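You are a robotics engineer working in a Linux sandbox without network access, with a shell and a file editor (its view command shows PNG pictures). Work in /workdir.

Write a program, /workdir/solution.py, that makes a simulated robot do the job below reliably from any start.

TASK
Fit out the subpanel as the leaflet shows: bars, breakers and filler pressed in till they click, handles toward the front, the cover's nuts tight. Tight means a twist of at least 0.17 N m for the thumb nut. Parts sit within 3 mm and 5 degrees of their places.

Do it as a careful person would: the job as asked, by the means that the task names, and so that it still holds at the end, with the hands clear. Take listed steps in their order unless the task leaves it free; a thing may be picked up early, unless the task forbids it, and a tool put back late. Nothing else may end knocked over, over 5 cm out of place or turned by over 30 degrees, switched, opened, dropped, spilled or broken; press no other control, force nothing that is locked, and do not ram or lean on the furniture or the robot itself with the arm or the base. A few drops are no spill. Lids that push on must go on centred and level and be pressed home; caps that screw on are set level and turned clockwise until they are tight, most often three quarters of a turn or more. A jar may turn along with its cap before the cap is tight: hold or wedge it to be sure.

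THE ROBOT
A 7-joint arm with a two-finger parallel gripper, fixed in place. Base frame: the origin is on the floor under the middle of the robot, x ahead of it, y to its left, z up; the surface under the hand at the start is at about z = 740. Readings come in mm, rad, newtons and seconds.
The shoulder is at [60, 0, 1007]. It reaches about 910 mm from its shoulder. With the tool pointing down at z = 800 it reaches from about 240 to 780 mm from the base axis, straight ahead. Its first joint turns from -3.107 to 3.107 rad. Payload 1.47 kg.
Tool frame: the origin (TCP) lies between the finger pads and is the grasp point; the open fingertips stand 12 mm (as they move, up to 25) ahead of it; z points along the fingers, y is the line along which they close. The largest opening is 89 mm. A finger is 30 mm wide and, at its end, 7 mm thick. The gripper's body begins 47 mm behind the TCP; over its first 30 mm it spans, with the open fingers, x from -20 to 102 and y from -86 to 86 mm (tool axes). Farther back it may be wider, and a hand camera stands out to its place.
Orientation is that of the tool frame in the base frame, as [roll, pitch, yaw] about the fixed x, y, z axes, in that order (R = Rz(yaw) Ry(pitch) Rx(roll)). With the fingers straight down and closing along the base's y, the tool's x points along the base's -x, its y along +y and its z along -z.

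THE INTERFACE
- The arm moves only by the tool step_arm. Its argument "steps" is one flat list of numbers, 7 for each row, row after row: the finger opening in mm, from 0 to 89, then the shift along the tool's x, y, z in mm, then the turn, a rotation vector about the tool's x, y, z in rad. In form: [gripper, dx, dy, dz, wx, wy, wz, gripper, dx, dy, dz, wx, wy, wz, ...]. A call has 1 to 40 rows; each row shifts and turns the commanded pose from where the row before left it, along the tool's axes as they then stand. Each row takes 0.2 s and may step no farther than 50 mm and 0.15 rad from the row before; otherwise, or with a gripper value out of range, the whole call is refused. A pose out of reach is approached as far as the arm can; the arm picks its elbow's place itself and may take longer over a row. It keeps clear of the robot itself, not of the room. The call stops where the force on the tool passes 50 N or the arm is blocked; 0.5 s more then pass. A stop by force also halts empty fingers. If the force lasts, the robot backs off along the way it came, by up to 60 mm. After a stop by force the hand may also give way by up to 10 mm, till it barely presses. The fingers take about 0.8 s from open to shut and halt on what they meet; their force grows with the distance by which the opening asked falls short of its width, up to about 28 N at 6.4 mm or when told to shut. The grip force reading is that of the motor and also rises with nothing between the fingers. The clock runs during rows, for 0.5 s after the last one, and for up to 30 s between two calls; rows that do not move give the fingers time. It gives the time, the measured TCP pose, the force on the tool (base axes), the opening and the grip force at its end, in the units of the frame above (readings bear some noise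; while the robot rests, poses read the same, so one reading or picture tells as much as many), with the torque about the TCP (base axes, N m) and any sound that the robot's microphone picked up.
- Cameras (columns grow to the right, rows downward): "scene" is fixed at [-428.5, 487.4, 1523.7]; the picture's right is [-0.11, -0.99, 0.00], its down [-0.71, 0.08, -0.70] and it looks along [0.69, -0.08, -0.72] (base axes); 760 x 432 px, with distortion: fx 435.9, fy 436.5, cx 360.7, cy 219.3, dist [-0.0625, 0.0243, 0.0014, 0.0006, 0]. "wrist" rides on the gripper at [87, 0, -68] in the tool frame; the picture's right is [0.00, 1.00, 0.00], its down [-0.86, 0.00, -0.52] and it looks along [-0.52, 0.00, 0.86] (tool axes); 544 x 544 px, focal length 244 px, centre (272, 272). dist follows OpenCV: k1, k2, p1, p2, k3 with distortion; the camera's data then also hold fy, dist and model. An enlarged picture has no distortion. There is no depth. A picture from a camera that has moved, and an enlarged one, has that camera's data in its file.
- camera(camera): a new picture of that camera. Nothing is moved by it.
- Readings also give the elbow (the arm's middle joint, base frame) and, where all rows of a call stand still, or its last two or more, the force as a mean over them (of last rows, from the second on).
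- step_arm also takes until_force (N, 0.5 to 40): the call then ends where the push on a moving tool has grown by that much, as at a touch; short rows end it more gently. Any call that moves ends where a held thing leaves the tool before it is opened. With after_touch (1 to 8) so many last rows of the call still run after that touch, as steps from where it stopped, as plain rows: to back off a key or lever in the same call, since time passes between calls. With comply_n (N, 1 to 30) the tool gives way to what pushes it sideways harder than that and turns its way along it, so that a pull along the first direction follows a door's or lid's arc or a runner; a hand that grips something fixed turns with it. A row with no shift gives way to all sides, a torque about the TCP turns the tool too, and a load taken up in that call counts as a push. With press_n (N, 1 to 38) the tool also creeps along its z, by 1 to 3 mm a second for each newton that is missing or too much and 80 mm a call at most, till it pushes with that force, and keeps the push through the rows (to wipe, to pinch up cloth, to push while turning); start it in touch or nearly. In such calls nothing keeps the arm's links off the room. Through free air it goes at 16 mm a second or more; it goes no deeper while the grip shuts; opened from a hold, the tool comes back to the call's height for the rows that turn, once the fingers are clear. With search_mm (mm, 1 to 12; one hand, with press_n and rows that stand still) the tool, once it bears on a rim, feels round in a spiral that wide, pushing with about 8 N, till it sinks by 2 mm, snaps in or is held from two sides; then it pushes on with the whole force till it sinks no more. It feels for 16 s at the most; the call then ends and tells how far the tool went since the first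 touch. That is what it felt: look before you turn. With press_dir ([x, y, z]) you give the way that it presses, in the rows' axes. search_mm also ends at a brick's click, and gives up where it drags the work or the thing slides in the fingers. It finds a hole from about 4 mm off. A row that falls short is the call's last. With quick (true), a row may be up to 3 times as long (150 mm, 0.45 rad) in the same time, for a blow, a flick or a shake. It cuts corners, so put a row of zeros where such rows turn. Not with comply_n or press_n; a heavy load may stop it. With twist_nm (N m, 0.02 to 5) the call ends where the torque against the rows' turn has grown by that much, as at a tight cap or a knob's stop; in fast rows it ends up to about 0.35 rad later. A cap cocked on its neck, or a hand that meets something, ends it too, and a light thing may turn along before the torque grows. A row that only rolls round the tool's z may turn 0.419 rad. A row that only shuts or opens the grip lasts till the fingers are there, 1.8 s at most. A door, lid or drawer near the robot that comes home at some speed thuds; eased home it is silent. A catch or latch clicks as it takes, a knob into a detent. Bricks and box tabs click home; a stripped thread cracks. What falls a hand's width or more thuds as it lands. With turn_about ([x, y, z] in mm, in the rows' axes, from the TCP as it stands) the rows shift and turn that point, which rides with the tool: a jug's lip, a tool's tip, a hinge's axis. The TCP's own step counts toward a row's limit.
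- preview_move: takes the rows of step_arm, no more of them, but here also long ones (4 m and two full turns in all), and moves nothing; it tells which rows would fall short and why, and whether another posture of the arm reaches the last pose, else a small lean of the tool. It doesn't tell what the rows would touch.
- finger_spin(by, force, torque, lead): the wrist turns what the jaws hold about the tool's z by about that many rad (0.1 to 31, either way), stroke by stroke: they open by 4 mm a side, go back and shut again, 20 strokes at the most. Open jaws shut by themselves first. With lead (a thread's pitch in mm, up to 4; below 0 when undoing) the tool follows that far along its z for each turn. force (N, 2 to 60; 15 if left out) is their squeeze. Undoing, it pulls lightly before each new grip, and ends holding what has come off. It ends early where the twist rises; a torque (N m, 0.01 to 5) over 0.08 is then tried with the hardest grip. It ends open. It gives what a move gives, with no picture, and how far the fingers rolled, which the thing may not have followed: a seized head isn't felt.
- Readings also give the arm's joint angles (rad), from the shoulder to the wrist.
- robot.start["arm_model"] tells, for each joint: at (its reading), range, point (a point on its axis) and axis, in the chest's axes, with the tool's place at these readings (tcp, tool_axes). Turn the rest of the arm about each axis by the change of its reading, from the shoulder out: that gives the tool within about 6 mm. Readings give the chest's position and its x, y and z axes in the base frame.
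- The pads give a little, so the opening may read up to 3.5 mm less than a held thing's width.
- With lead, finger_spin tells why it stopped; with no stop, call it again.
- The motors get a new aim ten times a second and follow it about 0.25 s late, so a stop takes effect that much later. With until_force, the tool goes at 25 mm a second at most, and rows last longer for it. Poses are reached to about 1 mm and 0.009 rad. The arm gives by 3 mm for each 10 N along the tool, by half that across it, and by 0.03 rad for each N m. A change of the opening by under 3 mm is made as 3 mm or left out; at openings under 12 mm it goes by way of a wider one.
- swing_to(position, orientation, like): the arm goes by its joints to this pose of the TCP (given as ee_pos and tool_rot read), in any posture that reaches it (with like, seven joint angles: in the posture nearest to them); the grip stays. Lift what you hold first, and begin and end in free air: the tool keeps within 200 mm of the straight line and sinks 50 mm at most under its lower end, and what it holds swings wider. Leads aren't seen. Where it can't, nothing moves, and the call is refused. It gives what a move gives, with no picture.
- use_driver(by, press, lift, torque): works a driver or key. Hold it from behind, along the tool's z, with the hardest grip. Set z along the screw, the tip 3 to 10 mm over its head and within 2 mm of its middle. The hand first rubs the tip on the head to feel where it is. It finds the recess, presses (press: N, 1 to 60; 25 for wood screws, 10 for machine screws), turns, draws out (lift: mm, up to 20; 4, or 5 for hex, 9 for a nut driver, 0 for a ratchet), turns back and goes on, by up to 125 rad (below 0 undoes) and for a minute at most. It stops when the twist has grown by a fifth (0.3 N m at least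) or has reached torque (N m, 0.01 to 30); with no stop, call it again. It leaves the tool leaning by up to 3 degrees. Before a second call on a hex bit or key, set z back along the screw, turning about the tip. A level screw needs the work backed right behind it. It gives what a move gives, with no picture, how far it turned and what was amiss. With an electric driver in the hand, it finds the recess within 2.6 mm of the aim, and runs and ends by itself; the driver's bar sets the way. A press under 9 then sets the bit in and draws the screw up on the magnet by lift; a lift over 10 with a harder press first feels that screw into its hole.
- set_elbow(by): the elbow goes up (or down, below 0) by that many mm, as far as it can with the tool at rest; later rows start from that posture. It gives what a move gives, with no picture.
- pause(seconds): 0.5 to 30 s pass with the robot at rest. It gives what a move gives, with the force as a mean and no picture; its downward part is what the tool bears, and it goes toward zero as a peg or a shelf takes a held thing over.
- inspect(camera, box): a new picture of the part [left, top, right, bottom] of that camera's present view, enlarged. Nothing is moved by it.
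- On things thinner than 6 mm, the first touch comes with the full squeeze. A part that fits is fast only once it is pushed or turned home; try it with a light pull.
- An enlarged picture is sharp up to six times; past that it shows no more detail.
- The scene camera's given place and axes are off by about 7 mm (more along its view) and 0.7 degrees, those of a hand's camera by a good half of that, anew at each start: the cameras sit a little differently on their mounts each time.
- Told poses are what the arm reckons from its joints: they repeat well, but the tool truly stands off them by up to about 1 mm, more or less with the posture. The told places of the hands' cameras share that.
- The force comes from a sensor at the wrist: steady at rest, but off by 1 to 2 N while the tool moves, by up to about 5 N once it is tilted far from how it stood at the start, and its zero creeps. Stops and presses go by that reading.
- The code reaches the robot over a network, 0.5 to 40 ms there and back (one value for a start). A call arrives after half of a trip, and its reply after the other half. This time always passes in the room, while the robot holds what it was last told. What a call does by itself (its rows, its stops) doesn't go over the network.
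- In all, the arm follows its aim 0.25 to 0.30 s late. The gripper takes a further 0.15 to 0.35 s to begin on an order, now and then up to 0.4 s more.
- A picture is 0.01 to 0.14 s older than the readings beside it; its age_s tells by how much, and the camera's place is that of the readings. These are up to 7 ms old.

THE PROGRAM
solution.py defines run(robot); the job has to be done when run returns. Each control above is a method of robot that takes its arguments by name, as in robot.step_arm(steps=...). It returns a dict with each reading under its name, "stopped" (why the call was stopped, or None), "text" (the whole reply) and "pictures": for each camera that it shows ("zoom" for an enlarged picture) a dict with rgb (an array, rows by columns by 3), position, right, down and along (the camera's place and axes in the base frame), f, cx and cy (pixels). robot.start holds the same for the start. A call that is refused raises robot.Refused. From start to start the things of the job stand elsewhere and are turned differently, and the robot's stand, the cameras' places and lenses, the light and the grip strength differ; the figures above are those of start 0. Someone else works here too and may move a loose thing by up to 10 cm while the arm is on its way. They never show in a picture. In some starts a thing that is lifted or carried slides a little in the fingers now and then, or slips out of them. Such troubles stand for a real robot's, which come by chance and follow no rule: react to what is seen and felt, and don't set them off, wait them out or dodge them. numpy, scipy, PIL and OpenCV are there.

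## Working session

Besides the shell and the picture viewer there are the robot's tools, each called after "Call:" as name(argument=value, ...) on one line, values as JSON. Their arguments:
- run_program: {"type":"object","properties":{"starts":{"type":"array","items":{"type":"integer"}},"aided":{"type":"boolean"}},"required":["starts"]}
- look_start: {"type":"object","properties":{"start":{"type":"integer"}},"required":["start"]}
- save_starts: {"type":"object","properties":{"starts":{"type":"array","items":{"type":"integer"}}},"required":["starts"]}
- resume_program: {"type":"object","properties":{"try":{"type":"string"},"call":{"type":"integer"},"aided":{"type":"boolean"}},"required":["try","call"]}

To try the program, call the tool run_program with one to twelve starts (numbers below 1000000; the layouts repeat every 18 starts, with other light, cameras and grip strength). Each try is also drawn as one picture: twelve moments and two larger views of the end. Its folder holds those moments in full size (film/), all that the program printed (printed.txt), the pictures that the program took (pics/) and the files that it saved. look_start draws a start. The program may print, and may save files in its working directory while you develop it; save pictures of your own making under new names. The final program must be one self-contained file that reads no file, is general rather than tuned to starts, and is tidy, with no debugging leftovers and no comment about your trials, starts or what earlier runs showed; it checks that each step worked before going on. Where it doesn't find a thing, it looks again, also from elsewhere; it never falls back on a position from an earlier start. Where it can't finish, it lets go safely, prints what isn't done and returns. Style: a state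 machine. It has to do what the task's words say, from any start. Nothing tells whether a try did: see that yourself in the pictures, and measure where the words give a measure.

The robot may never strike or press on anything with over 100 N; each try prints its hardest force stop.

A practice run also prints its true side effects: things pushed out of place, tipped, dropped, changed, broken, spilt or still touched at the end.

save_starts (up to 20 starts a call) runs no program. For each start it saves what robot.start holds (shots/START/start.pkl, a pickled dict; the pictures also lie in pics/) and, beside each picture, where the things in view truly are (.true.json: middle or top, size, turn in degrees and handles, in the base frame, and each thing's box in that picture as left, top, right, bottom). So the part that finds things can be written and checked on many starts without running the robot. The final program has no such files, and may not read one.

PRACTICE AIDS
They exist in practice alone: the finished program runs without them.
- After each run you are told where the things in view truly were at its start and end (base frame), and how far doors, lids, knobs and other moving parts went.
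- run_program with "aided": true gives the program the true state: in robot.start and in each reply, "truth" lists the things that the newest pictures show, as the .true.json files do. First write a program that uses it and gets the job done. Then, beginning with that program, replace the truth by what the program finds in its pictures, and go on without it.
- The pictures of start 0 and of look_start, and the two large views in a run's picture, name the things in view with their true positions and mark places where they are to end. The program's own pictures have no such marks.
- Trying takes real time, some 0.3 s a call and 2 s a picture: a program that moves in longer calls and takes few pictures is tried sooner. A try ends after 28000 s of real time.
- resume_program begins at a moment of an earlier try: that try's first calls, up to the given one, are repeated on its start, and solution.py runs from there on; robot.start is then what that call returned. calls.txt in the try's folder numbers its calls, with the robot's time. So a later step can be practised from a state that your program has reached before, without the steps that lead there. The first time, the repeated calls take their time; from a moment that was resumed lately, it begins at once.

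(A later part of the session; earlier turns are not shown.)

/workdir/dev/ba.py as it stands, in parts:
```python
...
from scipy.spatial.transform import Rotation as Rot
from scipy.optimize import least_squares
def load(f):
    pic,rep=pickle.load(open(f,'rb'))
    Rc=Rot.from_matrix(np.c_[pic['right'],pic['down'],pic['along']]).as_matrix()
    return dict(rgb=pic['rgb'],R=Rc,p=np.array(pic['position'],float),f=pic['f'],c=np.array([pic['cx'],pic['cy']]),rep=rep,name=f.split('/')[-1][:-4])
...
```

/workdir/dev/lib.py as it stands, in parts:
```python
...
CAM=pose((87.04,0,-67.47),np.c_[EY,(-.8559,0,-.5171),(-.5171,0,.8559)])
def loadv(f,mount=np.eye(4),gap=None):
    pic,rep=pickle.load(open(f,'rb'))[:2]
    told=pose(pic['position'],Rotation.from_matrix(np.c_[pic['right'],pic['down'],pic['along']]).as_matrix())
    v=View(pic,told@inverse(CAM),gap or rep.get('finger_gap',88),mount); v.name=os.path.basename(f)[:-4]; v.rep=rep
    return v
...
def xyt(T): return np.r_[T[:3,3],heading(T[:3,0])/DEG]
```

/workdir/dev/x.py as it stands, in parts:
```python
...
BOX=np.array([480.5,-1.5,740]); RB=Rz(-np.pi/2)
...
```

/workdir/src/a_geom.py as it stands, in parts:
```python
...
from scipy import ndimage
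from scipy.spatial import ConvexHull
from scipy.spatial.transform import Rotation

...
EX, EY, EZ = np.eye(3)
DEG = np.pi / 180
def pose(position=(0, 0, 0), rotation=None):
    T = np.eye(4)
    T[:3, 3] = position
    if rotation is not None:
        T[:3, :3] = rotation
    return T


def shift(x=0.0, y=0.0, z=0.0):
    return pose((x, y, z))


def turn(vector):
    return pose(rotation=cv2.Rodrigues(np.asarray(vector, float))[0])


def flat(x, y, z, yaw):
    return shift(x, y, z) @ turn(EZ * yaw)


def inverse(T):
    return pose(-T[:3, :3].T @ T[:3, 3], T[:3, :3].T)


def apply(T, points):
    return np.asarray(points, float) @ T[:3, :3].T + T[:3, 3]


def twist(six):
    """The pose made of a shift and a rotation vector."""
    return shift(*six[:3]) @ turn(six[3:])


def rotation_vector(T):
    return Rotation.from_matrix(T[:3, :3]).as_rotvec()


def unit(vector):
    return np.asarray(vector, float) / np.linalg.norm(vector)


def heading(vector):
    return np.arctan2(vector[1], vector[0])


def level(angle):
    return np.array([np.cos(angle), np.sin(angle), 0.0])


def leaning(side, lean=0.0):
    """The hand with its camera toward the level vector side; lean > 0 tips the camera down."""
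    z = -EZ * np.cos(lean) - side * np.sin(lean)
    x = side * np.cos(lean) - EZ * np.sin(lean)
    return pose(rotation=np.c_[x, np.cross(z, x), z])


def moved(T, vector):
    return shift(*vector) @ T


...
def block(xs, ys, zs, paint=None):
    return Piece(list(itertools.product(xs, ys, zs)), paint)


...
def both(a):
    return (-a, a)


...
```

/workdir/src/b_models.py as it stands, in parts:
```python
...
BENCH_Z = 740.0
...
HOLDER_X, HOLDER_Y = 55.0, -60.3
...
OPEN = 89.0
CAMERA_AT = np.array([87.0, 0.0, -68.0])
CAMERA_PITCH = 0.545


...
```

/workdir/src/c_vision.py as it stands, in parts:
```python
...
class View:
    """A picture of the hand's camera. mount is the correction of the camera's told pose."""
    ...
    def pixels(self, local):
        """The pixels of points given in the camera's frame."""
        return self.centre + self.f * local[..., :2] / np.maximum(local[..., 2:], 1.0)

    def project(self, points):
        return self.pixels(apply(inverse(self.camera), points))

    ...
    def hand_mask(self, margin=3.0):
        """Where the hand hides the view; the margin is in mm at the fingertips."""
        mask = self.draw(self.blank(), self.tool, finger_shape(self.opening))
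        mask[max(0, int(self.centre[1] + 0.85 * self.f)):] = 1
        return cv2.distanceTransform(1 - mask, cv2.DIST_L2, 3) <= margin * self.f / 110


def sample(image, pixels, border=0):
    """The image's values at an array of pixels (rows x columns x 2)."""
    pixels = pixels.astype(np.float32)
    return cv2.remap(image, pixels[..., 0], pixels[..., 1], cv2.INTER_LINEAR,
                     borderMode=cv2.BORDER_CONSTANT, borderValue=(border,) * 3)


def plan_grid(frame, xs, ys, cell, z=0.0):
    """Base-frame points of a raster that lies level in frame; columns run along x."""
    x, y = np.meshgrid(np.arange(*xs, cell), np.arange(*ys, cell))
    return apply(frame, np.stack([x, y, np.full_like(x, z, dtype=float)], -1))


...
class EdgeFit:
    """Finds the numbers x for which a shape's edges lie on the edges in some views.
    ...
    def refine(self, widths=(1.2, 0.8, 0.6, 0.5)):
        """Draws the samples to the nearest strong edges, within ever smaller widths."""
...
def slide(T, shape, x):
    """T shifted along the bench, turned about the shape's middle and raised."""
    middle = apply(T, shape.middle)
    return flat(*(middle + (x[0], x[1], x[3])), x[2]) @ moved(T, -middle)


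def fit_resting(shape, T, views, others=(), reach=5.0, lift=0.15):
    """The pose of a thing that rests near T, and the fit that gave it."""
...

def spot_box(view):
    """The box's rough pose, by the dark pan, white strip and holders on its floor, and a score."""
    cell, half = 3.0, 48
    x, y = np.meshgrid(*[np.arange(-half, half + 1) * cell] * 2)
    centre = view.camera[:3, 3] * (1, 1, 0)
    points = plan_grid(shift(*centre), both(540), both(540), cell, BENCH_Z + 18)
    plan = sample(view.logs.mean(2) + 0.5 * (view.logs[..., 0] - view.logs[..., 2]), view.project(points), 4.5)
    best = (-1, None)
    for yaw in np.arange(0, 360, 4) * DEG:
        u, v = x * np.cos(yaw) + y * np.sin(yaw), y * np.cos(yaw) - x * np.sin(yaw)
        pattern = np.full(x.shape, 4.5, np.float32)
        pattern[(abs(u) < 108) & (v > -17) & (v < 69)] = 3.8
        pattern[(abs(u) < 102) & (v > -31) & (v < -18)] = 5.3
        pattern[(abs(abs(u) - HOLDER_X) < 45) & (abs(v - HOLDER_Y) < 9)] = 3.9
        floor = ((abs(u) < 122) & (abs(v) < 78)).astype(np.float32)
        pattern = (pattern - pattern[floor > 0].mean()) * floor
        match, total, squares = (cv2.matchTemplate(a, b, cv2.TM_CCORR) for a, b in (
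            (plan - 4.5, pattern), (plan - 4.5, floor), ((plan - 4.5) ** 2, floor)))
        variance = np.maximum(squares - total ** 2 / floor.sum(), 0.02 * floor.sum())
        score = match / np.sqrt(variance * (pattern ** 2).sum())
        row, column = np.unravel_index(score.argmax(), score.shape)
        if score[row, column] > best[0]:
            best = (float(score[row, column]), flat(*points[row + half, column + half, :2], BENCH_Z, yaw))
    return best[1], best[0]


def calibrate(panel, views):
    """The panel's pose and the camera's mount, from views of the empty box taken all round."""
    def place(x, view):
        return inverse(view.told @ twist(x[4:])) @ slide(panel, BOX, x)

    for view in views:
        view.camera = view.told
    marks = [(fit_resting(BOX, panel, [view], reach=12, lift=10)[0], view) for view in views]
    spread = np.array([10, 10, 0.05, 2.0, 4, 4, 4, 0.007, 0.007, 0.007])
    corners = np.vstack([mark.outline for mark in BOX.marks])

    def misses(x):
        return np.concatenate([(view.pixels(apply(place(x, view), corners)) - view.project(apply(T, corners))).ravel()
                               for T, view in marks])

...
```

View /tmp/m.png

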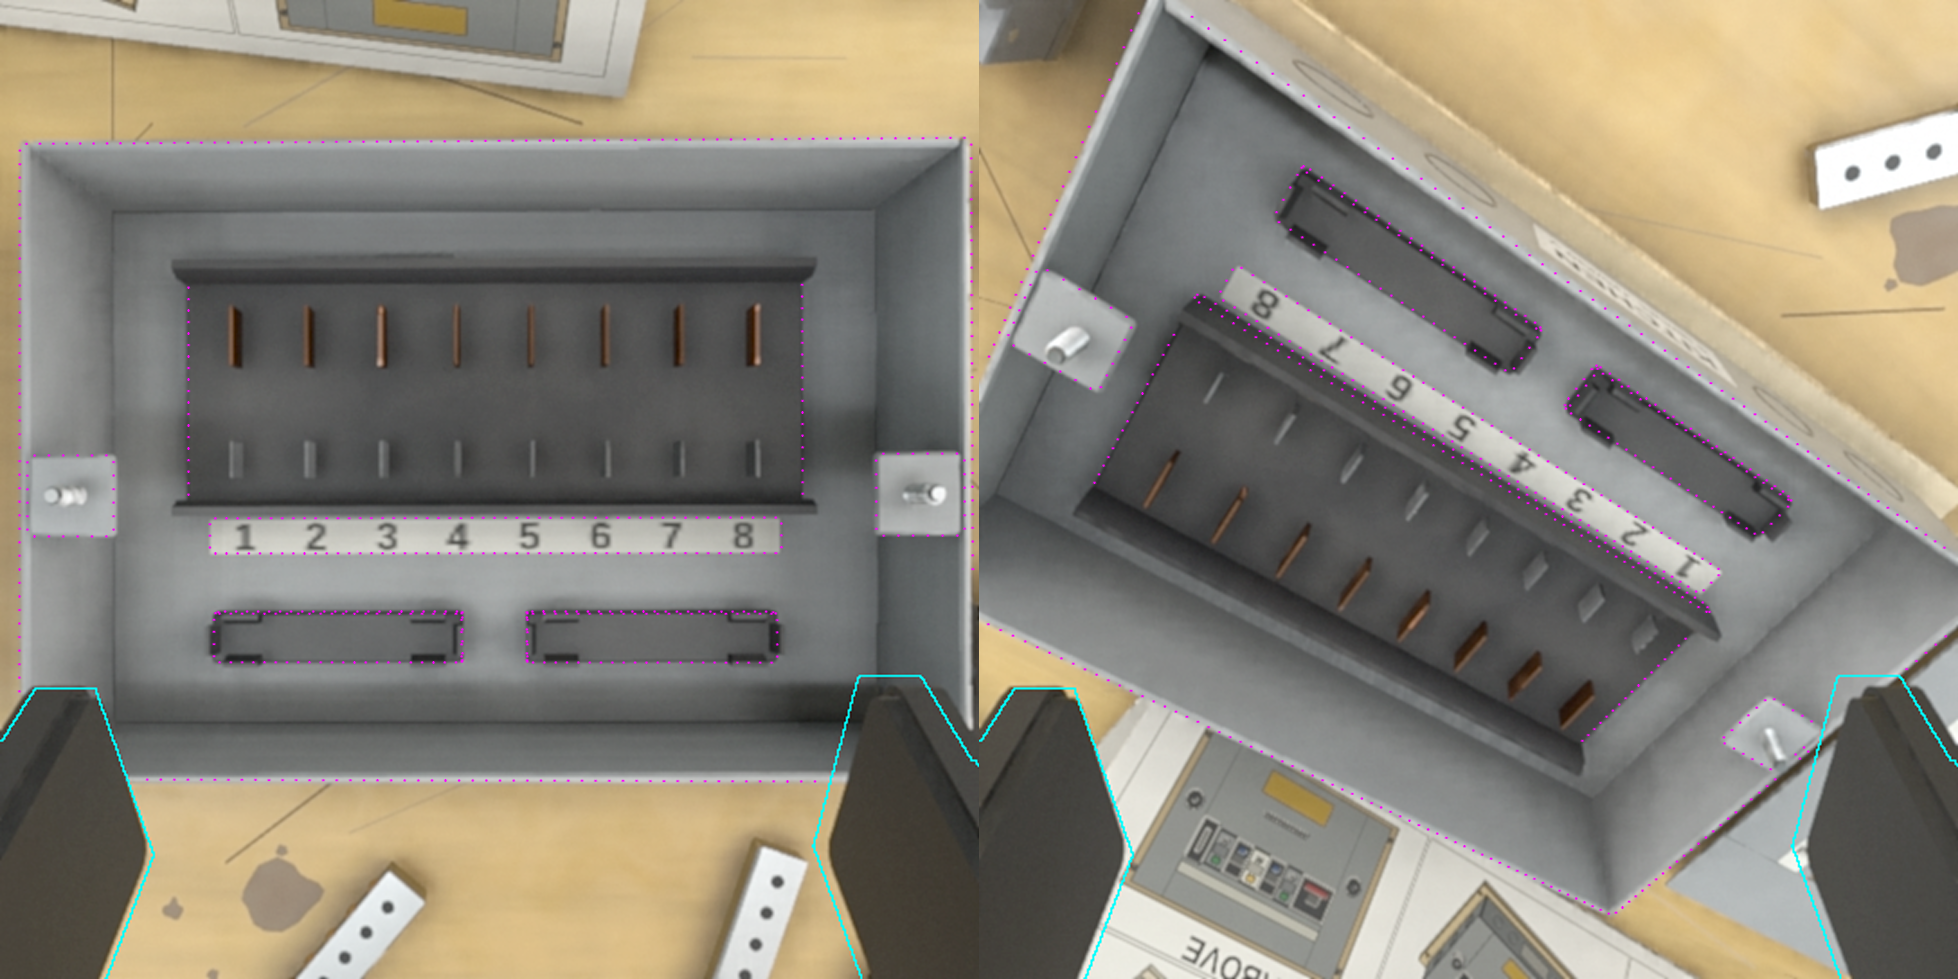

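```bash
cd /workdir; cat > /tmp/t.py <<'E'
exec(open('/workdir/dev/lib.py').read())
V=[loadv(f'/workdir/runs/006_start1/B{i}.pkl') for i in range(10)]
T=flat(484,3,740,-88*DEG)
def calibrate(panel, views):
    def place(x, view):
        return inverse(view.told @ twist(x[4:])) @ slide(panel, BOX, x)
    for view in views:
        view.camera = view.told
    first = fit_resting(BOX, panel, views[:1], reach=12, lift=10)[0]
    marks = [(fit_resting(BOX, first, [view], reach=6, lift=4)[0], view) for view in views]
    spread = np.array([10, 10, 0.05, 2.0, 4, 4, 4, 0.007, 0.007, 0.007])
    corners = np.vstack([mark.outline for mark in BOX.marks])

    def misses(x):
        return np.concatenate([(view.pixels(apply(place(x, view), corners)) - view.project(apply(T, corners))).ravel()
                               for T, view in marks])
    x = np.zeros(len(spread))
    for width in (20, 8, 4, 2):
        miss = misses(x)
        slopes = np.array([misses(x + d) - miss for d in np.diag(spread * 1e-3)]).T * 1e3
        w = 1 / (width ** 2 + miss ** 2)
        x -= spread * np.linalg.solve(slopes.T @ (slopes * w[:, None]) + np.eye(len(x)),
                                      slopes.T @ (w * miss) + x / spread)
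    print('  first',xyt(slide(panel,BOX,x)),x[4:7],x[7:]*1e3,np.std(misses(x)))
    fit = EdgeFit(BOX, views, place, spread, margin=6)
    fit.x = x
    for w in (2,1.5,1.2,.9,.7,.5,.5):
        fit.refine((w,)); x=fit.x
        if w in(2,.9):print('   ',w,xyt(slide(panel,BOX,x)),x[4:7],x[7:]*1e3,fit.support)
    return slide(panel, BOX, fit.x), twist(fit.x[4:]), fit.support
for sub in (range(10),[0,2,3,6,7],[0,1,4,5,6,7],[0,2,3,8,9],[1,4,5,6,7]):
    t=time.time(); P,M,s=calibrate(T,[V[i] for i in sub]); print(xyt(P),M[:3,3],rotation_vector(M)*1e3,s,time.time()-t)
E
python /tmp/t.py
```

```text
  first [480.676  -1.681 739.062 -90.023] [ 0.335 -2.503  6.675] [-0.336 -2.352 -1.729] 1.4080262933269223
    2 [480.768  -1.85  739.588 -90.436] [ 1.645 -2.897  5.172] [-2.463 -6.287  5.19 ] 0.8686234187283559
    0.9 [480.71   -2.104 739.594 -91.143] [ 2.58  -2.009  6.178] [ 0.389 -9.256 16.793] 0.7442515819330703
[480.665  -2.098 739.817 -91.267] [ 3.735 -1.809  6.652] [  0.643 -12.986  18.339] 0.5900000543417898 1.207240104675293
  first [480.659  -1.831 739.543 -89.892] [ 0.448 -1.417  6.425] [ 3.278 -3.378 -4.036] 1.2273921202508236
    2 [480.759  -1.828 740.096 -89.985] [ 0.772 -2.152  5.057] [ 0.017 -4.147 -3.104] 0.8958739047575983
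    0.9 [480.523  -2.044 740.527 -90.835] [ 1.195 -1.376  5.407] [ 1.942 -5.385 11.919] 0.7752229726877055
[480.463  -2.157 740.995 -90.323] [ 1.749 -0.683  5.554] [ 3.456 -7.173  3.179] 0.6131396488439724 0.6217265129089355
  first [480.624  -1.601 740.592 -90.006] [ 0.799 -2.361  4.589] [-2.278 -3.837 -2.249] 1.4217429269002415
    2 [480.775  -1.814 740.149 -90.091] [ 0.891 -3.614  4.572] [-5.715 -3.213 -0.559] 0.8880061586159878
    0.9 [480.783  -2.078 740.066 -90.683] [ 2.082 -2.601  5.936] [-2.243 -7.31   9.079] 0.7704138840995189
[480.719  -1.981 740.018 -90.243] [ 1.945 -2.07   6.615] [-0.419 -6.691  1.765] 0.6335601690680709 0.6796329021453857
  first [480.588  -1.69  738.776 -90.15 ] [ 0.178 -1.654  7.644] [ 2.62  -2.238  0.646] 0.7206974943434832
    2 [480.718  -1.715 739.594 -90.132] [ 1.115 -1.327  5.377] [ 2.498 -5.203  0.049] 0.8507753042641478
    0.9 [480.534  -1.96  739.589 -90.879] [ 1.709 -1.597  6.408] [ 1.252 -6.871 12.374] 0.7282151476204026
[480.45   -2.127 739.897 -91.143] [ 1.407 -1.418  6.8  ] [ 1.051 -5.898 17.222] 0.5731251761324029 0.667898416519165
  first [480.629  -1.609 741.411 -90.02 ] [ 0.1   -1.133  4.406] [ 1.072 -0.784 -1.021] 1.4046143300735052
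    2 [480.8    -1.692 738.451 -89.936] [ 0.737 -4.204  5.87 ] [-5.112 -2.598 -2.725] 0.8866509060581782
    0.9 [480.846  -1.863 737.903 -90.015] [ 0.156 -3.67   7.343] [-2.533 -0.755 -1.245] 0.763203836177794
[480.762  -1.819 737.401 -89.677] [ 0.477 -3.086  8.769] [ 0.223 -1.659 -7.017] 0.6368212180279555 0.6165893077850342
```

```bash
cd /workdir; cat > /tmp/t.py <<'E'
exec(open('/workdir/dev/lib.py').read())
V=[loadv(f'/workdir/runs/006_start1/B{i}.pkl') for i in range(10)]
panel=flat(480.5,-1.5,740,-90*DEG)
def place(x, view):
    return inverse(view.told @ twist(x[4:])) @ slide(panel, BOX, x)
spread = np.array([10, 10, 0.05, 2.0, 4, 4, 4, 0.007, 0.007, 0.007])
fit = EdgeFit(BOX, V, place, spread, margin=6)
fit.x=np.array([0,0,0,0,.9,-1.4,5.0,1.4e-3,-3.7e-3,-1.1e-3])
for w in (.5,.5,.5,.9,.9,.9,.9,.5,.5):
    fit.refine((w,)); x=fit.x
    print('   ',w,xyt(slide(panel,BOX,x)),x[4:7],x[7:]*1e3,fit.support, np.sqrt(np.diag(np.linalg.inv(fit.information)))*spread*np.array([1,1,1e3,1,1,1,1,1e3,1e3,1e3]))
M=twist([.9,-1.4,5.0,1.4e-3,-3.7e-3,-1.1e-3])
for v in V:
    v.camera=v.told@M
    P,f=fit_resting(BOX,panel,[v],reach=2,lift=1); print(v.name,xyt(P),f.support)
E
python /tmp/t.py
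```

```text
    0.5 [480.662  -2.009 739.685 -91.093] [ 3.095 -1.576  6.162] [  1.713 -10.84   15.796] 0.5834334737499078 [0.01  0.025 1.588 0.062 0.202 0.112 0.072 0.348 0.667 1.498]
    0.5 [480.666  -2.108 739.746 -91.3  ] [ 3.747 -1.807  6.564] [  0.775 -13.013  18.866] 0.5883019144819919 [0.01  0.025 1.57  0.062 0.2   0.109 0.07  0.339 0.66  1.481]
    0.5 [480.666  -2.09  739.788 -91.283] [ 3.78  -1.805  6.66 ] [  0.698 -13.129  18.579] 0.5901058874158237 [0.01  0.025 1.575 0.062 0.2   0.108 0.07  0.338 0.663 1.485]
    0.9 [480.709  -2.005 739.598 -91.047] [ 2.987 -1.935  6.556] [  0.582 -10.508  14.837] 0.7407625547317057 [0.017 0.037 2.373 0.096 0.298 0.173 0.109 0.538 0.988 2.249]
    0.9 [480.708  -2.015 739.613 -91.086] [ 3.015 -1.955  6.476] [  0.502 -10.593  15.434] 0.7427835042930718 [0.017 0.037 2.362 0.096 0.298 0.173 0.109 0.537 0.985 2.238]
    0.9 [480.707  -2.028 739.62  -91.087] [ 3.002 -1.927  6.426] [  0.582 -10.551  15.491] 0.7425574264556378 [0.017 0.037 2.364 0.096 0.298 0.173 0.109 0.538 0.985 2.239]
    0.9 [480.706  -2.036 739.633 -91.084] [ 2.96  -1.92   6.392] [  0.586 -10.415  15.45 ] 0.7425821851919479 [0.017 0.037 2.364 0.096 0.298 0.173 0.109 0.538 0.985 2.24 ]
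    0.5 [480.666  -2.107 739.771 -91.279] [ 3.706 -1.819  6.58 ] [  0.697 -12.855  18.515] 0.590051725949402 [0.01  0.025 1.567 0.062 0.2   0.109 0.07  0.338 0.659 1.478]
    0.5 [480.667  -2.085 739.79  -91.268] [ 3.744 -1.794  6.672] [  0.739 -13.012  18.358] 0.5901415627368694 [0.01  0.025 1.575 0.062 0.2   0.108 0.07  0.338 0.662 1.485]
B0 [480.6    -2.376 741.695 -90.062] 0.6436293653532656
B1 [480.902  -1.598 740.811 -90.028] 0.629730897413808
B2 [480.073  -0.541 741.504 -90.058] 0.6807649867240535
B3 [480.77   -2.636 741.248 -90.135] 0.6787561284164813
B4 [481.026  -2.733 741.62  -90.129] 0.6421848107671615
B5 [480.66   -1.018 741.533 -90.029] 0.6581301228249092
B6 [480.306  -1.881 741.456 -90.104] 0.6748846528159342
B7 [480.232  -1.894 740.948 -89.994] 0.6374273484977635
B8 [481.295  -2.433 741.506 -90.076] 0.5460367360742185
B9 [480.777  -0.792 741.198 -89.998] 0.5741827043217523
```

```bash
cd /workdir; df -h . | tail -1; du -sh runs/006_start1 runs/006_start1/pics runs/006_start1/film; ls runs/006_start1/pics | head -12; cat runs/006_start1/pics/002*.json; head -8 runs/006_start1/calls.txt; python -c "
import numpy as np; np.set_printoptions(suppress=True); print(np.load('dev/ba1.npy')[:7])"; tail -50 runs/011_start1/printed.txt | cut -c1-260
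```

```text
/dev/vda        252G  1.6G   80G   2% /
68M	runs/006_start1
000_scene.json
000_scene.png
000_wrist.json
000_wrist.png
002_zoom.json
002_zoom.png
003_zoom.json
003_zoom.png
004_zoom.json
004_zoom.png
005_zoom.json
005_zoom.png
{"position": [468.6, -0.8, 1069.9], "right": [-0.0053, -1.0, 0.0008], "down": [-1.0, 0.0052, -0.0036], "along": [0.0036, -0.0008, -1.0], "f": 480.0, "cx": 273.0, "cy": 273.0, "age_s": 0.034}1 3.7 s swing_to
2 3.7 s inspect
3 3.7 s inspect
4 3.8 s inspect
5 3.8 s inspect
6 3.8 s inspect
7 5.3 s swing_to
8 5.3 s inspect
[ 0.89137414 -1.40468988  5.43818759  0.00141446 -0.00368257 -0.00110841
 -0.00041568]
swing [-0.4 -0.4 -0.1] [-0.16 -0.78  0.    2.91 -0.    1.02 -0.16] [-0.16 -0.78 -0.01  2.91 -0.01  1.02 -0.16] 63.2 None
grip uvz [  37.6 -185.6   30.9] F [-0.1  0.   0.2] M [-0.01, 0.0, -0.01] gap 9.9 28.1  
lift uvz [  37.2 -185.9  140.5] F [ 0.1 -0.2 -0.7] M [0.02, -0.02, -0.01] gap 9.9 27.7  
swing [ 0.   0.4 -0.3] [-0.16 -0.25  0.    2.53 -0.    0.86 -1.73] [-0.15 -0.25 -0.    2.53 -0.    0.86 -1.72] 75.3 None
pre uvz [ 55.  -59.5  72.5] F [ 0.1 -0.1 -0.3] M [0.01, 0.0, 0.0] gap 9.9 27.8  
touch uvz [ 55.5 -60.2  54.2] F [0.4 0.6 0.9] M [0.02, -0.03, -0.01] gap 9.9 27.7 stopped in row 12: the force on the tool changed by as much  
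  dz 2.3845556485047155
press8 uvz [ 55.4 -60.1  54.1] F [ 0.3 -0.8  8.6] M [0.03, 0.06, -0.01] gap 9.9 27.7  
press12 uvz [ 55.4 -59.7  54. ] F [ 0.3 -2.6 13.5] M [0.08, 0.11, -0.01] gap 9.9 27.9  
press16 uvz [ 55.4 -59.8  54.2] F [-0.2 -3.9 15.9] M [0.02, 0.1, -0.05] gap 9.9 28.5  
press20 uvz [ 55.4 -59.8  54.1] F [ 1.3 -5.4 20.5] M [0.04, 0.17, -0.03] gap 9.9 27.8  
press25 uvz [ 55.7 -59.9  53. ] F [-0.6 -7.9 24.1] M [0.07, 0.17, -0.05] gap 9.9 28.2  ['heard: snap']
open uvz [ 55.7 -59.9  53.1] F [ 0.1 -0.4 -0.1] M [0.02, -0.06, -0.01] gap 17.9 0.0  
up uvz [ 54.9 -61.3 182.2] F [-0.1 -0.2 -0.3] M [-0.01, -0.04, -0.01] gap 17.9 0.1  
swing [0.3 0.6 0.1] [ 0.7   0.2   0.    1.98 -0.    0.97  0.7 ] [ 0.65  0.2   0.06  1.97 -0.02  0.97  0.72] 99.6 None
grip uvz [-331.2  -30.5   48.6] F [ 0.3 -0.1  0.1] M [-0.03, -0.05, 0.0] gap 8.1 28.2  
lift uvz [-331.6  -30.3  157.2] F [ 0.1 -0.4 -4.8] M [0.13, -0.04, -0.01] gap 8.1 28.4  
swing [ 0.3 -0.1  0.3] [-0.   -0.25  0.    2.39 -0.    1.   -1.57] [ 0.02 -0.25 -0.02  2.39 -0.01  1.01 -1.56] 112.4 None
pre uvz [  0.8 -36.2 118. ] F [-0.  -0.5 -4.6] M [0.0, 0.06, -0.01] gap 8.1 27.4  
touch uvz [ -0.2 -35.7 100.6] F [ 0.3 -0.1 -3. ] M [0.19, 0.11, 0.02] gap 8.1 27.5 stopped in row 12: the force on the tool changed by as much  
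  dz 1.866377014113823
press5 uvz [-1.000e-01 -3.520e+01  1.007e+02] F [ 0.4 -0.5  0.2] M [0.23, -0.06, 0.05] gap 8.1 28.1  
open uvz [ -0.2 -35.7 100.7] F [ 0.4 -0.2  0.1] M [0.06, -0.03, -0.01] gap 24.8 0.1  
up uvz [ -0.8 -36.1 199.3] F [-0.  -0.5  0.2] M [0.0, -0.06, -0.02] gap 24.8 0.2  
swing [-0.6 -0.2  0.2] [-0.   -0.69  0.    2.8   0.    0.49 -0.01] [-0.01 -0.69  0.    2.8   0.01  0.49 -0.01] 126.9 None
swing [-0.5 -0.2 -0.5] [-0.83  0.16  0.    2.27  0.08  0.17 -0.1 ] [-0.82  0.16 -0.01  2.27  0.1   0.16 -0.12] 128.7 None
{'name': 'filler plate', 'centre': [474.0, -452.0, 750.0], 'size': [24.0, 52.0, 20.0], 'yaw': -29.0, 'tilt': 0, 'foot_top_z': [740.0, 760.0]}
swing [-0.2  0.2 -0.4] [-0.83  0.55  0.    1.5  -0.    1.09  1.25] [-0.83  0.55  0.    1.5   0.    1.09  1.25] 131.1 None
grip uvz [451.8  -6.3  33.4] F [ 0.1 -0.4  0.4] M [0.0, -0.07, -0.01] gap 6.0 26.9  
lift uvz [452.5  -6.1 144.8] F [ 0.3 -0.5  0.1] M [0.04, -0.07, -0.02] gap 6.0 27.2  
swing [0.3 0.5 0.6] [-0.2  -0.01  0.    2.14 -0.    1.02 -0.2 ] [-0.28 -0.01  0.08  2.14  0.    1.02 -0.2 ] 142.1 None
pre uvz [ 88.6  25.9 119.7] F [-0.2  0.   0. ] M [-0.03, 0.0, -0.02] gap 6.0 27.0  
touch uvz [ 88.7  26.2 101.7] F [-0.1 -0.7  0.7] M [0.0, -0.01, -0.01] gap 6.0 27.4 stopped in row 11: the force on the tool changed by as much  
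  dz 2.4663770141138457
press6 uvz [ 88.7  26.3 101.5] F [ 0.5 -5.2  7.3] M [0.1, 0.09, 0.02] gap 6.0 26.8  
press10 uvz [ 88.8  26.3 101.5] F [-0.  -6.2  9.4] M [0.07, 0.12, 0.04] gap 6.0 26.8  
press15 uvz [ 88.8  26.3 101.4] F [-0.3 -9.5 14.9] M [0.11, 0.11, 0.06] gap 6.0 27.1  
press20 uvz [ 88.9  26.  100.5] F [ -1.6 -12.7  19.7] M [0.07, 0.13, 0.02] gap 6.0 27.3  ['heard: snap']
open uvz [ 88.8  25.8 100.6] F [ 0.1 -0.   0.5] M [0.01, -0.02, -0.01] gap 17.9 0.0  
up uvz [ 89.2  26.7 232.2] F [ 0.2 -0.3  0.2] M [0.03, -0.05, -0.02] gap 17.9 0.0  
swing [ 0.4 -0.2 -0. ] [-0.24 -0.14  0.    2.26  0.04  0.89 -0.27] [-0.28 -0.14  0.04  2.25  0.05  0.89 -0.27] 161.7 None
```

```bash
cd /workdir; cat > src/d_arm.py <<'E'


# ---------------------------------------------------------------- the arm

class Setback(Exception):
    """A step didn't work out."""


class Kinematics:
    """The arm's joints, with the elbow kept upright (the third joint at 0)."""

    FREE = [0, 1, 3, 4, 5, 6]
    LOW = np.array([-2.3, -1.5, -1.0, 0.55, -2.8, 0.2, -2.88])
    HIGH = np.array([2.3, 1.6, 1.0, 3.0, 2.8, 2.6, 2.88])

    def __init__(self, start):
        model = start['arm_model']
        chest = pose(start['chest position'], np.transpose(start['chest axes']))
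        self.at = np.array(model['at'])
        self.points = apply(chest, model['point'])
        self.axes = np.array([unit(chest[:3, :3] @ axis) for axis in model['axis']])
        self.tool = chest @ pose(model['tcp'], Rotation.from_matrix(np.transpose(model['tool_axes'])).as_matrix())
        self.shoulder = self.points[0]

    def chain(self, joints):
        """The tool's pose, and a point and the axis of each joint."""
        R, t, points, axes = np.eye(3), np.zeros(3), [], []
        for point, axis, angle in zip(self.points, self.axes, joints - self.at):
            points.append(R @ point + t)
            axes.append(R @ axis)
            R = R @ cv2.Rodrigues(axis * angle)[0]
            t = points[-1] - R @ point
        return pose(t, R) @ self.tool, np.array(points), np.array(axes)

    def solve(self, T, near=None):
        """The joints for a pose, well within their ranges, or None."""
        if near is None:
            joints = np.array([heading(T[:3, 3] - 200 * T[:3, 2] - self.shoulder), 0.2, 0, 1.7, 0, 1.2, 0])
            joints[6] = heading(self.chain(joints)[0][:3, :3].T @ T[:3, 0])
        else:
            joints = np.array(near, float)
        for _ in range(25):
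            now, points, axes = self.chain(joints)
            error = np.r_[(T - now)[:3, 3] / 300, cv2.Rodrigues(T[:3, :3] @ now[:3, :3].T)[0].ravel()]
            if np.abs(error).max() < 1e-3:
                if near is None:
                    joints[6] = (joints[6] + np.pi) % (2 * np.pi) - np.pi
                return joints if ((joints > self.LOW) & (joints < self.HIGH)).all() else None
            J = np.vstack([np.cross(axes, now[:3, 3] - points).T / 300, axes.T])[:, self.FREE]
            change = J.T @ np.linalg.solve(J @ J.T + 1e-3 * np.eye(6), error)
            joints[self.FREE] += change * min(1, 0.6 / np.abs(change).max())
        return None

    def outward(self, point):
        return level(heading(point - self.shoulder))


class Arm:
    """The robot's controls, with its latest readings."""

    def __init__(self, robot):
        self.robot = robot
        self.kinematics = Kinematics(robot.start)
        self.mount = np.eye(4)
        self.grip = OPEN
        self.note(robot.start)
        self.lens = View(robot.start['pictures']['wrist'], self.tool, self.opening, self.mount)

    def note(self, reply):
        self.tool = pose(reply['ee_pos'], Rotation.from_euler('xyz', reply['tool_rot']).as_matrix())
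        self.joints = np.array(reply['joint angles'])
        self.force = np.array(reply['wrist_force'])
        self.opening = reply['finger_gap']
        self.stopped = reply['stopped']
        self.clicked = any(line.startswith('heard') and ('snap' in line or 'click' in line)
                           for line in reply['text'].splitlines())

    def call(self, control, **arguments):
        try:
            self.note(getattr(self.robot, control)(**arguments))
        except self.robot.Refused as refusal:
            raise Setback(f'{control} was refused: {refusal}') from None

    def rows(self, rows, **options):
        for first in range(0, len(rows), 40):
            steps = [float(v) for row in rows[first:first + 40] for v in (self.grip, *row)]
            self.call('step_arm', steps=steps, **options)
            if self.stopped:
                break

    def stay(self, rows, **options):
        self.rows(np.zeros((rows, 6)), **options)

    def jaws(self, opening):
        self.grip = float(np.clip(opening, 0, OPEN))
        self.stay(1)

    def line(self, T, step=40.0, **options):
        """Moves straight by the difference between T and where the tool stands."""
        change = inverse(self.tool) @ T
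        travel, spin = change[:3, 3], rotation_vector(change)
        n = int(max(np.linalg.norm(travel) / step, np.linalg.norm(spin) / 0.12)) + 1
        self.rows([np.r_[turn(-spin * i / n)[:3, :3] @ travel, spin] / n for i in range(n)], **options)

    def off(self, T):
        """How far the tool is from T; a turn counts as the way it makes at 80 mm."""
        change = inverse(self.tool) @ T
        return max(np.linalg.norm(change[:3, 3]), 80 * np.linalg.norm(rotation_vector(change)))

    def swing(self, T, joints):
        self.call('swing_to', position=T[:3, 3].tolist(), like=joints.tolist(),
                  orientation=Rotation.from_matrix(T[:3, :3]).as_euler('xyz').tolist())
        if self.stopped or self.off(T) > 8:
            raise Setback(f'the arm did not get there ({self.stopped})')

    def look(self, points=None):
        """A picture of the hand's camera, enlarged to take in the given points."""
        self.call('pause', seconds=0.5)
        if points is None:
            reply = self.robot.camera(camera='wrist')
        else:
            width = self.lens.size.min()
            pixels = np.clip(self.lens.pixels(apply(inverse(self.tool @ CAMERA @ self.mount), points)), 0, width)
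            side = int(np.clip(np.ptp(pixels, axis=0).max(), width / 4, width))
            corner = np.clip((pixels.min(0) + pixels.max(0) - side) / 2, 0, width - side).astype(int)
            reply = self.robot.inspect(camera='wrist', box=np.r_[corner, corner + side].tolist())
        return View(next(iter(reply['pictures'].values())), self.tool, self.opening, self.mount)


def aiming(target, distance, side, lean=-CAMERA_PITCH):
    """The hand's pose in which its camera has the target in the middle of its picture."""
    T = leaning(side, lean)
    return moved(T, target - apply(T @ CAMERA, EZ * distance))
E
python - <<'E'
p='/workdir/src/b_models.py'; s=open(p).read()
s=s.replace('''CAMERA_AT = np.array([87.0, 0.0, -68.0])
CAMERA_PITCH = 0.545
''','''CAMERA_PITCH = 0.5435
CAMERA = shift(87.0, 0.0, -67.5) @ turn(-EY * CAMERA_PITCH) @ turn(EZ * np.pi / 2)
''')
open(p,'w').write(s)
p='/workdir/src/c_vision.py'; s=open(p).read()
a=s.index('def spot_box')
s=s[:a]+'''def spot_box(view):
    """The box's rough pose, by the dark pan, white strip and holders on its grey floor, and a score."""
    cell, half = 3.0, 56
    x, y = np.meshgrid(*[np.arange(-half, half + 1) * cell] * 2)
    points = plan_grid(shift(*view.camera[:2, 3]), both(600), both(600), cell, BENCH_Z + 18)
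    pixels = view.project(points)
    light = sample(view.logs.mean(2), pixels, 4.5) - 4.5
    yellow = view.logs[..., 0] - view.logs[..., 2] > 0.4
    grey, wood = (sample(np.float32(~view.hand_mask() & mask), pixels) for mask in (~yellow, yellow))
    best = (0.0, None)
    for yaw in np.arange(0, 360, 4) * DEG:
        u, v = x * np.cos(yaw) + y * np.sin(yaw), y * np.cos(yaw) - x * np.sin(yaw)
        pattern = np.zeros(x.shape, np.float32)
        pattern[(abs(u) < 108) & (v > -17) & (v < 69)] = -0.7
        pattern[(abs(u) < 102) & (v > -31) & (v < -18)] = 0.8
        pattern[(abs(abs(u) - HOLDER_X) < 45) & (abs(v - HOLDER_Y) < 9)] = -0.6
        floor = np.float32((abs(u) < 122) & (abs(v) < 78))
        apron = np.float32((abs(u) < 90) & (v > -140) & (v < -125))
        pattern = (pattern - pattern[floor > 0].mean()) * floor
        match, total, squares, greys, woods = (cv2.matchTemplate(a, b, cv2.TM_CCORR) for a, b in (
            (light, pattern), (light, floor), (light ** 2, floor), (grey, floor), (wood, apron)))
        variance = np.maximum(squares - total ** 2 / floor.sum(), 0.02 * floor.sum())
        score = match / np.sqrt(variance * (pattern ** 2).sum()) * (greys / floor.sum()) ** 2
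        score *= np.minimum(1, 0.4 + woods / apron.sum())
        row, column = np.unravel_index(score.argmax(), score.shape)
        if score[row, column] > best[0]:
            best = (float(score[row, column]), flat(*points[row + half, column + half, :2], BENCH_Z, yaw))
    return best[1], best[0]


def sight_box(near, view):
    """The box's pose in a view's camera frame, the weights of its errors, and the edges' support."""
    rough = inverse(view.camera) @ fit_resting(BOX, near, [view], reach=8, lift=4)[0]
    spread = np.array([4, 4, 4, 0.012, 0.012, 0.012])
    fit = EdgeFit(BOX, [view], lambda x, _: rough @ twist(x), spread, margin=6).refine((1.0, 0.7, 0.5))
    doubt = 10 * np.linalg.inv(fit.information) * np.outer(spread, spread) + np.diag([0.3] * 3 + [8e-4] * 3) ** 2
    return rough @ twist(fit.x), np.linalg.inv(np.linalg.cholesky(doubt)), fit.support


def calibrate(near, views):
    """The panel's pose, the camera's mount and the typical misfit, from views of the empty box."""
    sightings = [sight_box(near, view) for view in views]
    panel = flat(*near[:2, 3], BENCH_Z, heading(near[:3, 0]))
    spread = np.array([20, 20, 0.1, 1.5, 4, 4, 4, 0.007, 0.007, 0.007])

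    def misses(x):
        found = [x / spread]
        for view, (seen, weights, _) in zip(views, sightings):
            miss = inverse(seen) @ inverse(view.told @ twist(x[4:])) @ slide(panel, BOX, x)
            found.append(weights @ np.r_[miss[:3, 3], rotation_vector(miss)])
        return np.concatenate(found)

    x = least_squares(misses, np.zeros(len(spread)), x_scale=spread, loss='soft_l1', f_scale=1.5).x
    return slide(panel, BOX, x), twist(x[4:]), float(np.abs(misses(x)[len(x):]).mean())
'''
open(p,'w').write(s)
p='/workdir/src/a_geom.py'; s=open(p).read()
s=s.replace("from scipy.spatial import ConvexHull\n","from scipy.optimize import least_squares\nfrom scipy.spatial import ConvexHull\n")
open(p,'w').write(s)
E
cat > /tmp/t.py <<'E'
exec(open('/workdir/dev/lib.py').read())
print(CAMERA,CAM)
V=[loadv(f'/workdir/runs/006_start1/B{i}.pkl') for i in range(10)]
t=time.time(); T,s=spot_box(loadv('/workdir/runs/006_start1/W88.pkl')); print(xyt(T),s,time.time()-t)
T=fit_resting(BOX,T,V[:1],reach=12,lift=10)[0]; print(xyt(T))
for sub in (range(10),[0,2,3,6,7],[0,1,4,5,6,7],[0,2,3,8,9],[1,4,5,6,7]):
    t=time.time(); P,M,s=calibrate(T,[V[i] for i in sub]); print(xyt(P),M[:3,3],rotation_vector(M)*1e3,s,time.time()-t)
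for i in range(18):
    s=pickle.load(open(f'/workdir/shots/{i}/start.pkl','rb'))
    tool=pose(s['ee_pos'], Rotation.from_euler('xyz', s['tool_rot']).as_matrix())
    v=View(s['pictures']['wrist'],tool,88,np.eye(4)); T,sc=spot_box(v); print(i,xyt(T),sc)
E
python /tmp/t.py
```

```text
[[  0.     -0.856  -0.517  87.   ]
 [  1.      0.      0.      0.   ]
 [  0.     -0.517   0.856 -67.5  ]
 [  0.      0.      0.      1.   ]] [[  0.     -0.856  -0.517  87.04 ]
 [  1.      0.      0.      0.   ]
 [  0.     -0.517   0.856 -67.47 ]
 [  0.      0.      0.      1.   ]]
[477.6   1.  740.  -92. ] 0.5879653692245483 0.500330924987793
[478.76   -2.671 746.646 -90.118]
[480.683  -1.728 739.287 -90.171] [ 1.179 -2.701  6.782] [-1.119 -4.624  0.608] 1.2466558588275294 1.1507468223571777
[480.547  -2.141 740.079 -90.407] [ 0.091 -2.736  6.173] [-1.317 -2.107  4.752] 1.1069976529055103 0.5261044502258301
[480.581  -1.715 740.562 -90.02 ] [ 0.962 -2.009  5.023] [-0.997 -3.68  -1.862] 1.4850812880960707 0.6709003448486328
[480.616  -1.737 738.644 -90.185] [ 1.015 -2.497  7.865] [-0.102 -4.646  0.951] 0.6762368528807585 0.5912952423095703
[480.572  -1.524 740.642 -89.979] [ 1.072 -1.615  4.562] [-0.166 -3.642 -2.643] 1.5772273423377452 0.5581917762756348
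0 [299.  446.3 740.  -44. ] 0.705713152885437
1 [480.1   0.3 740.  -92. ] 0.7118901610374451
2 [337.  408.8 740.  -44. ] 0.737464189529419
3 [ 442.6 -247.9  740.  -136. ] 0.2430252879858017
4 [306.7  40.7 740.  128. ] 0.3042900562286377
5 [423.7 325.1 740.  -44. ] 0.50594562292099
6 [476.7 413.  740.  -44. ] 0.7541667819023132
7 [438.2 374.  740.  -44. ] 0.6029950380325317
8 [375.2 445.7 740.  -44. ] 0.7988862991333008
9 [627.1 118.4 740.  -88. ] 0.42153701186180115
10 [338.2 406.6 740.  -44. ] 0.7474599480628967
11 [379.3 506.  740.  -44. ] 0.5525708794593811
12 [ 141.1 -171.   740.    88. ] 0.47729814052581787
13 [485.5 410.4 740.  -44. ] 0.7231630682945251
14 [378.8 512.8 740.  -44. ] 0.7280261516571045
15 [376.8 447.3 740.  -44. ] 0.7279730439186096
16 [455.2 345.1 740.  -44. ] 0.4965353310108185
17 [360.2  35.5 740.  108. ] 0.2870706617832184
```

```bash
cd /workdir; cat > dev/log.py <<'E'


# ---- dev logger
import pickle, time, traceback
class Logged:
    def __init__(s, robot):
        s.r = robot; s.Refused = robot.Refused; s.start = robot.start; s.calls = [('start', {}, s.pack(robot.start))]
    def pack(s, rep):
        rep = dict(rep)
        rep['pictures'] = {k: dict(p, rgb=cv2.imencode('.png', np.ascontiguousarray(p['rgb'][..., :3]))[1]) for k, p in rep.get('pictures', {}).items()}
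        return rep
    def __getattr__(s, name):
        def f(**kw):
            try:
                rep = getattr(s.r, name)(**kw)
            except s.Refused as e:
                s.calls.append((name, kw, str(e))); raise
            s.calls.append((name, kw, s.pack(rep)))
            return rep
        return f
_run = run
_print = print
_log = []
def print(*a):
    _print('[%d]' % (len(_log[0].calls) - 1), *a)
def xyt(T): return np.r_[T[:3,3],heading(T[:3,0])/DEG]
def run(robot):
    np.set_printoptions(suppress=True, precision=2, linewidth=170)
    r = Logged(robot); _log[:] = [r]; t = time.process_time()
    try:
        _run(r)
    except Exception:
        _print(traceback.format_exc())
    finally:
        pickle.dump(r.calls, open('log.pkl', 'wb'))
        _print('cpu', round(time.process_time() - t), 'calls', len(r.calls), 'pics', sum(1 for c in r.calls if isinstance(c[2], dict) and c[2]['pictures']))
E
cat > dev/collect.py <<'E'

def run(robot):
    arm = Arm(robot); K = arm.kinematics
    def look(T, pts=None):
        q = K.solve(T)
        if q is None: print('no ik', T[:3,3]); return None
        arm.swing(T, q); return arm.look(pts)
    a0 = heading(arm.tool[:3,3]-K.shoulder)/2
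    for a in (0, .8, -.8):
        v = look(aiming(K.shoulder*(1,1,0)+level(a0+a)*480+EZ*BENCH_Z, 510, level(a0+a)))
        T, s = spot_box(v); print('spot', xyt(T), s)
        if s > .5: break
    def frame(T): return apply(T, block(both(150), both(104), (15,70)).corners)
    V = [look(aiming(T[:3,3], 340, K.outward(T[:3,3])), frame(T))]
    T, f = fit_resting(BOX, T, V, reach=14, lift=10); print('first', xyt(T), f.support)
    X, Y = T[:3,0], T[:3,1]
    for at, d, side, lean in (((0,0,30),300,X,0),((0,0,30),300,-X,0),((170,-30,0),350,Y,-CAMERA_PITCH),((-170,-30,0),350,Y,-CAMERA_PITCH),
                              ((0,0,0),260,X,-CAMERA_PITCH),((0,0,0),260,-X,-CAMERA_PITCH),((0,0,30),320,unit(X-Y),0),((0,0,30),320,unit(-X-Y),0)):
        V.append(look(aiming(apply(T,at), d, side, lean), frame(T)))
    V = [v for v in V if v]
    P, M, s = calibrate(T, V); print('calib', xyt(P), M[:3,3], rotation_vector(M)*1e3, s, 'robot', apply(inverse(P),K.shoulder))
    arm.mount = M
    for x, y in ((-330,0),(-130,-160),(120,-160),(330,-160),(500,-110),(480,80),(330,30),(190,70),(-100,90)):
        at = apply(P,(x,y,0))
        look(aiming(at, 400, K.outward(at)))
E
cat > build.sh <<'E'
#!/bin/bash
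# build.sh [extra files]: concatenates the modules into solution.py
cd /workdir; cat src/[a-y]_*.py "$@" > solution.py; python -m py_compile solution.py && wc -l solution.py
E
chmod +x build.sh; ./build.sh dev/collect.py dev/log.py
```

```text
771 solution.py
```

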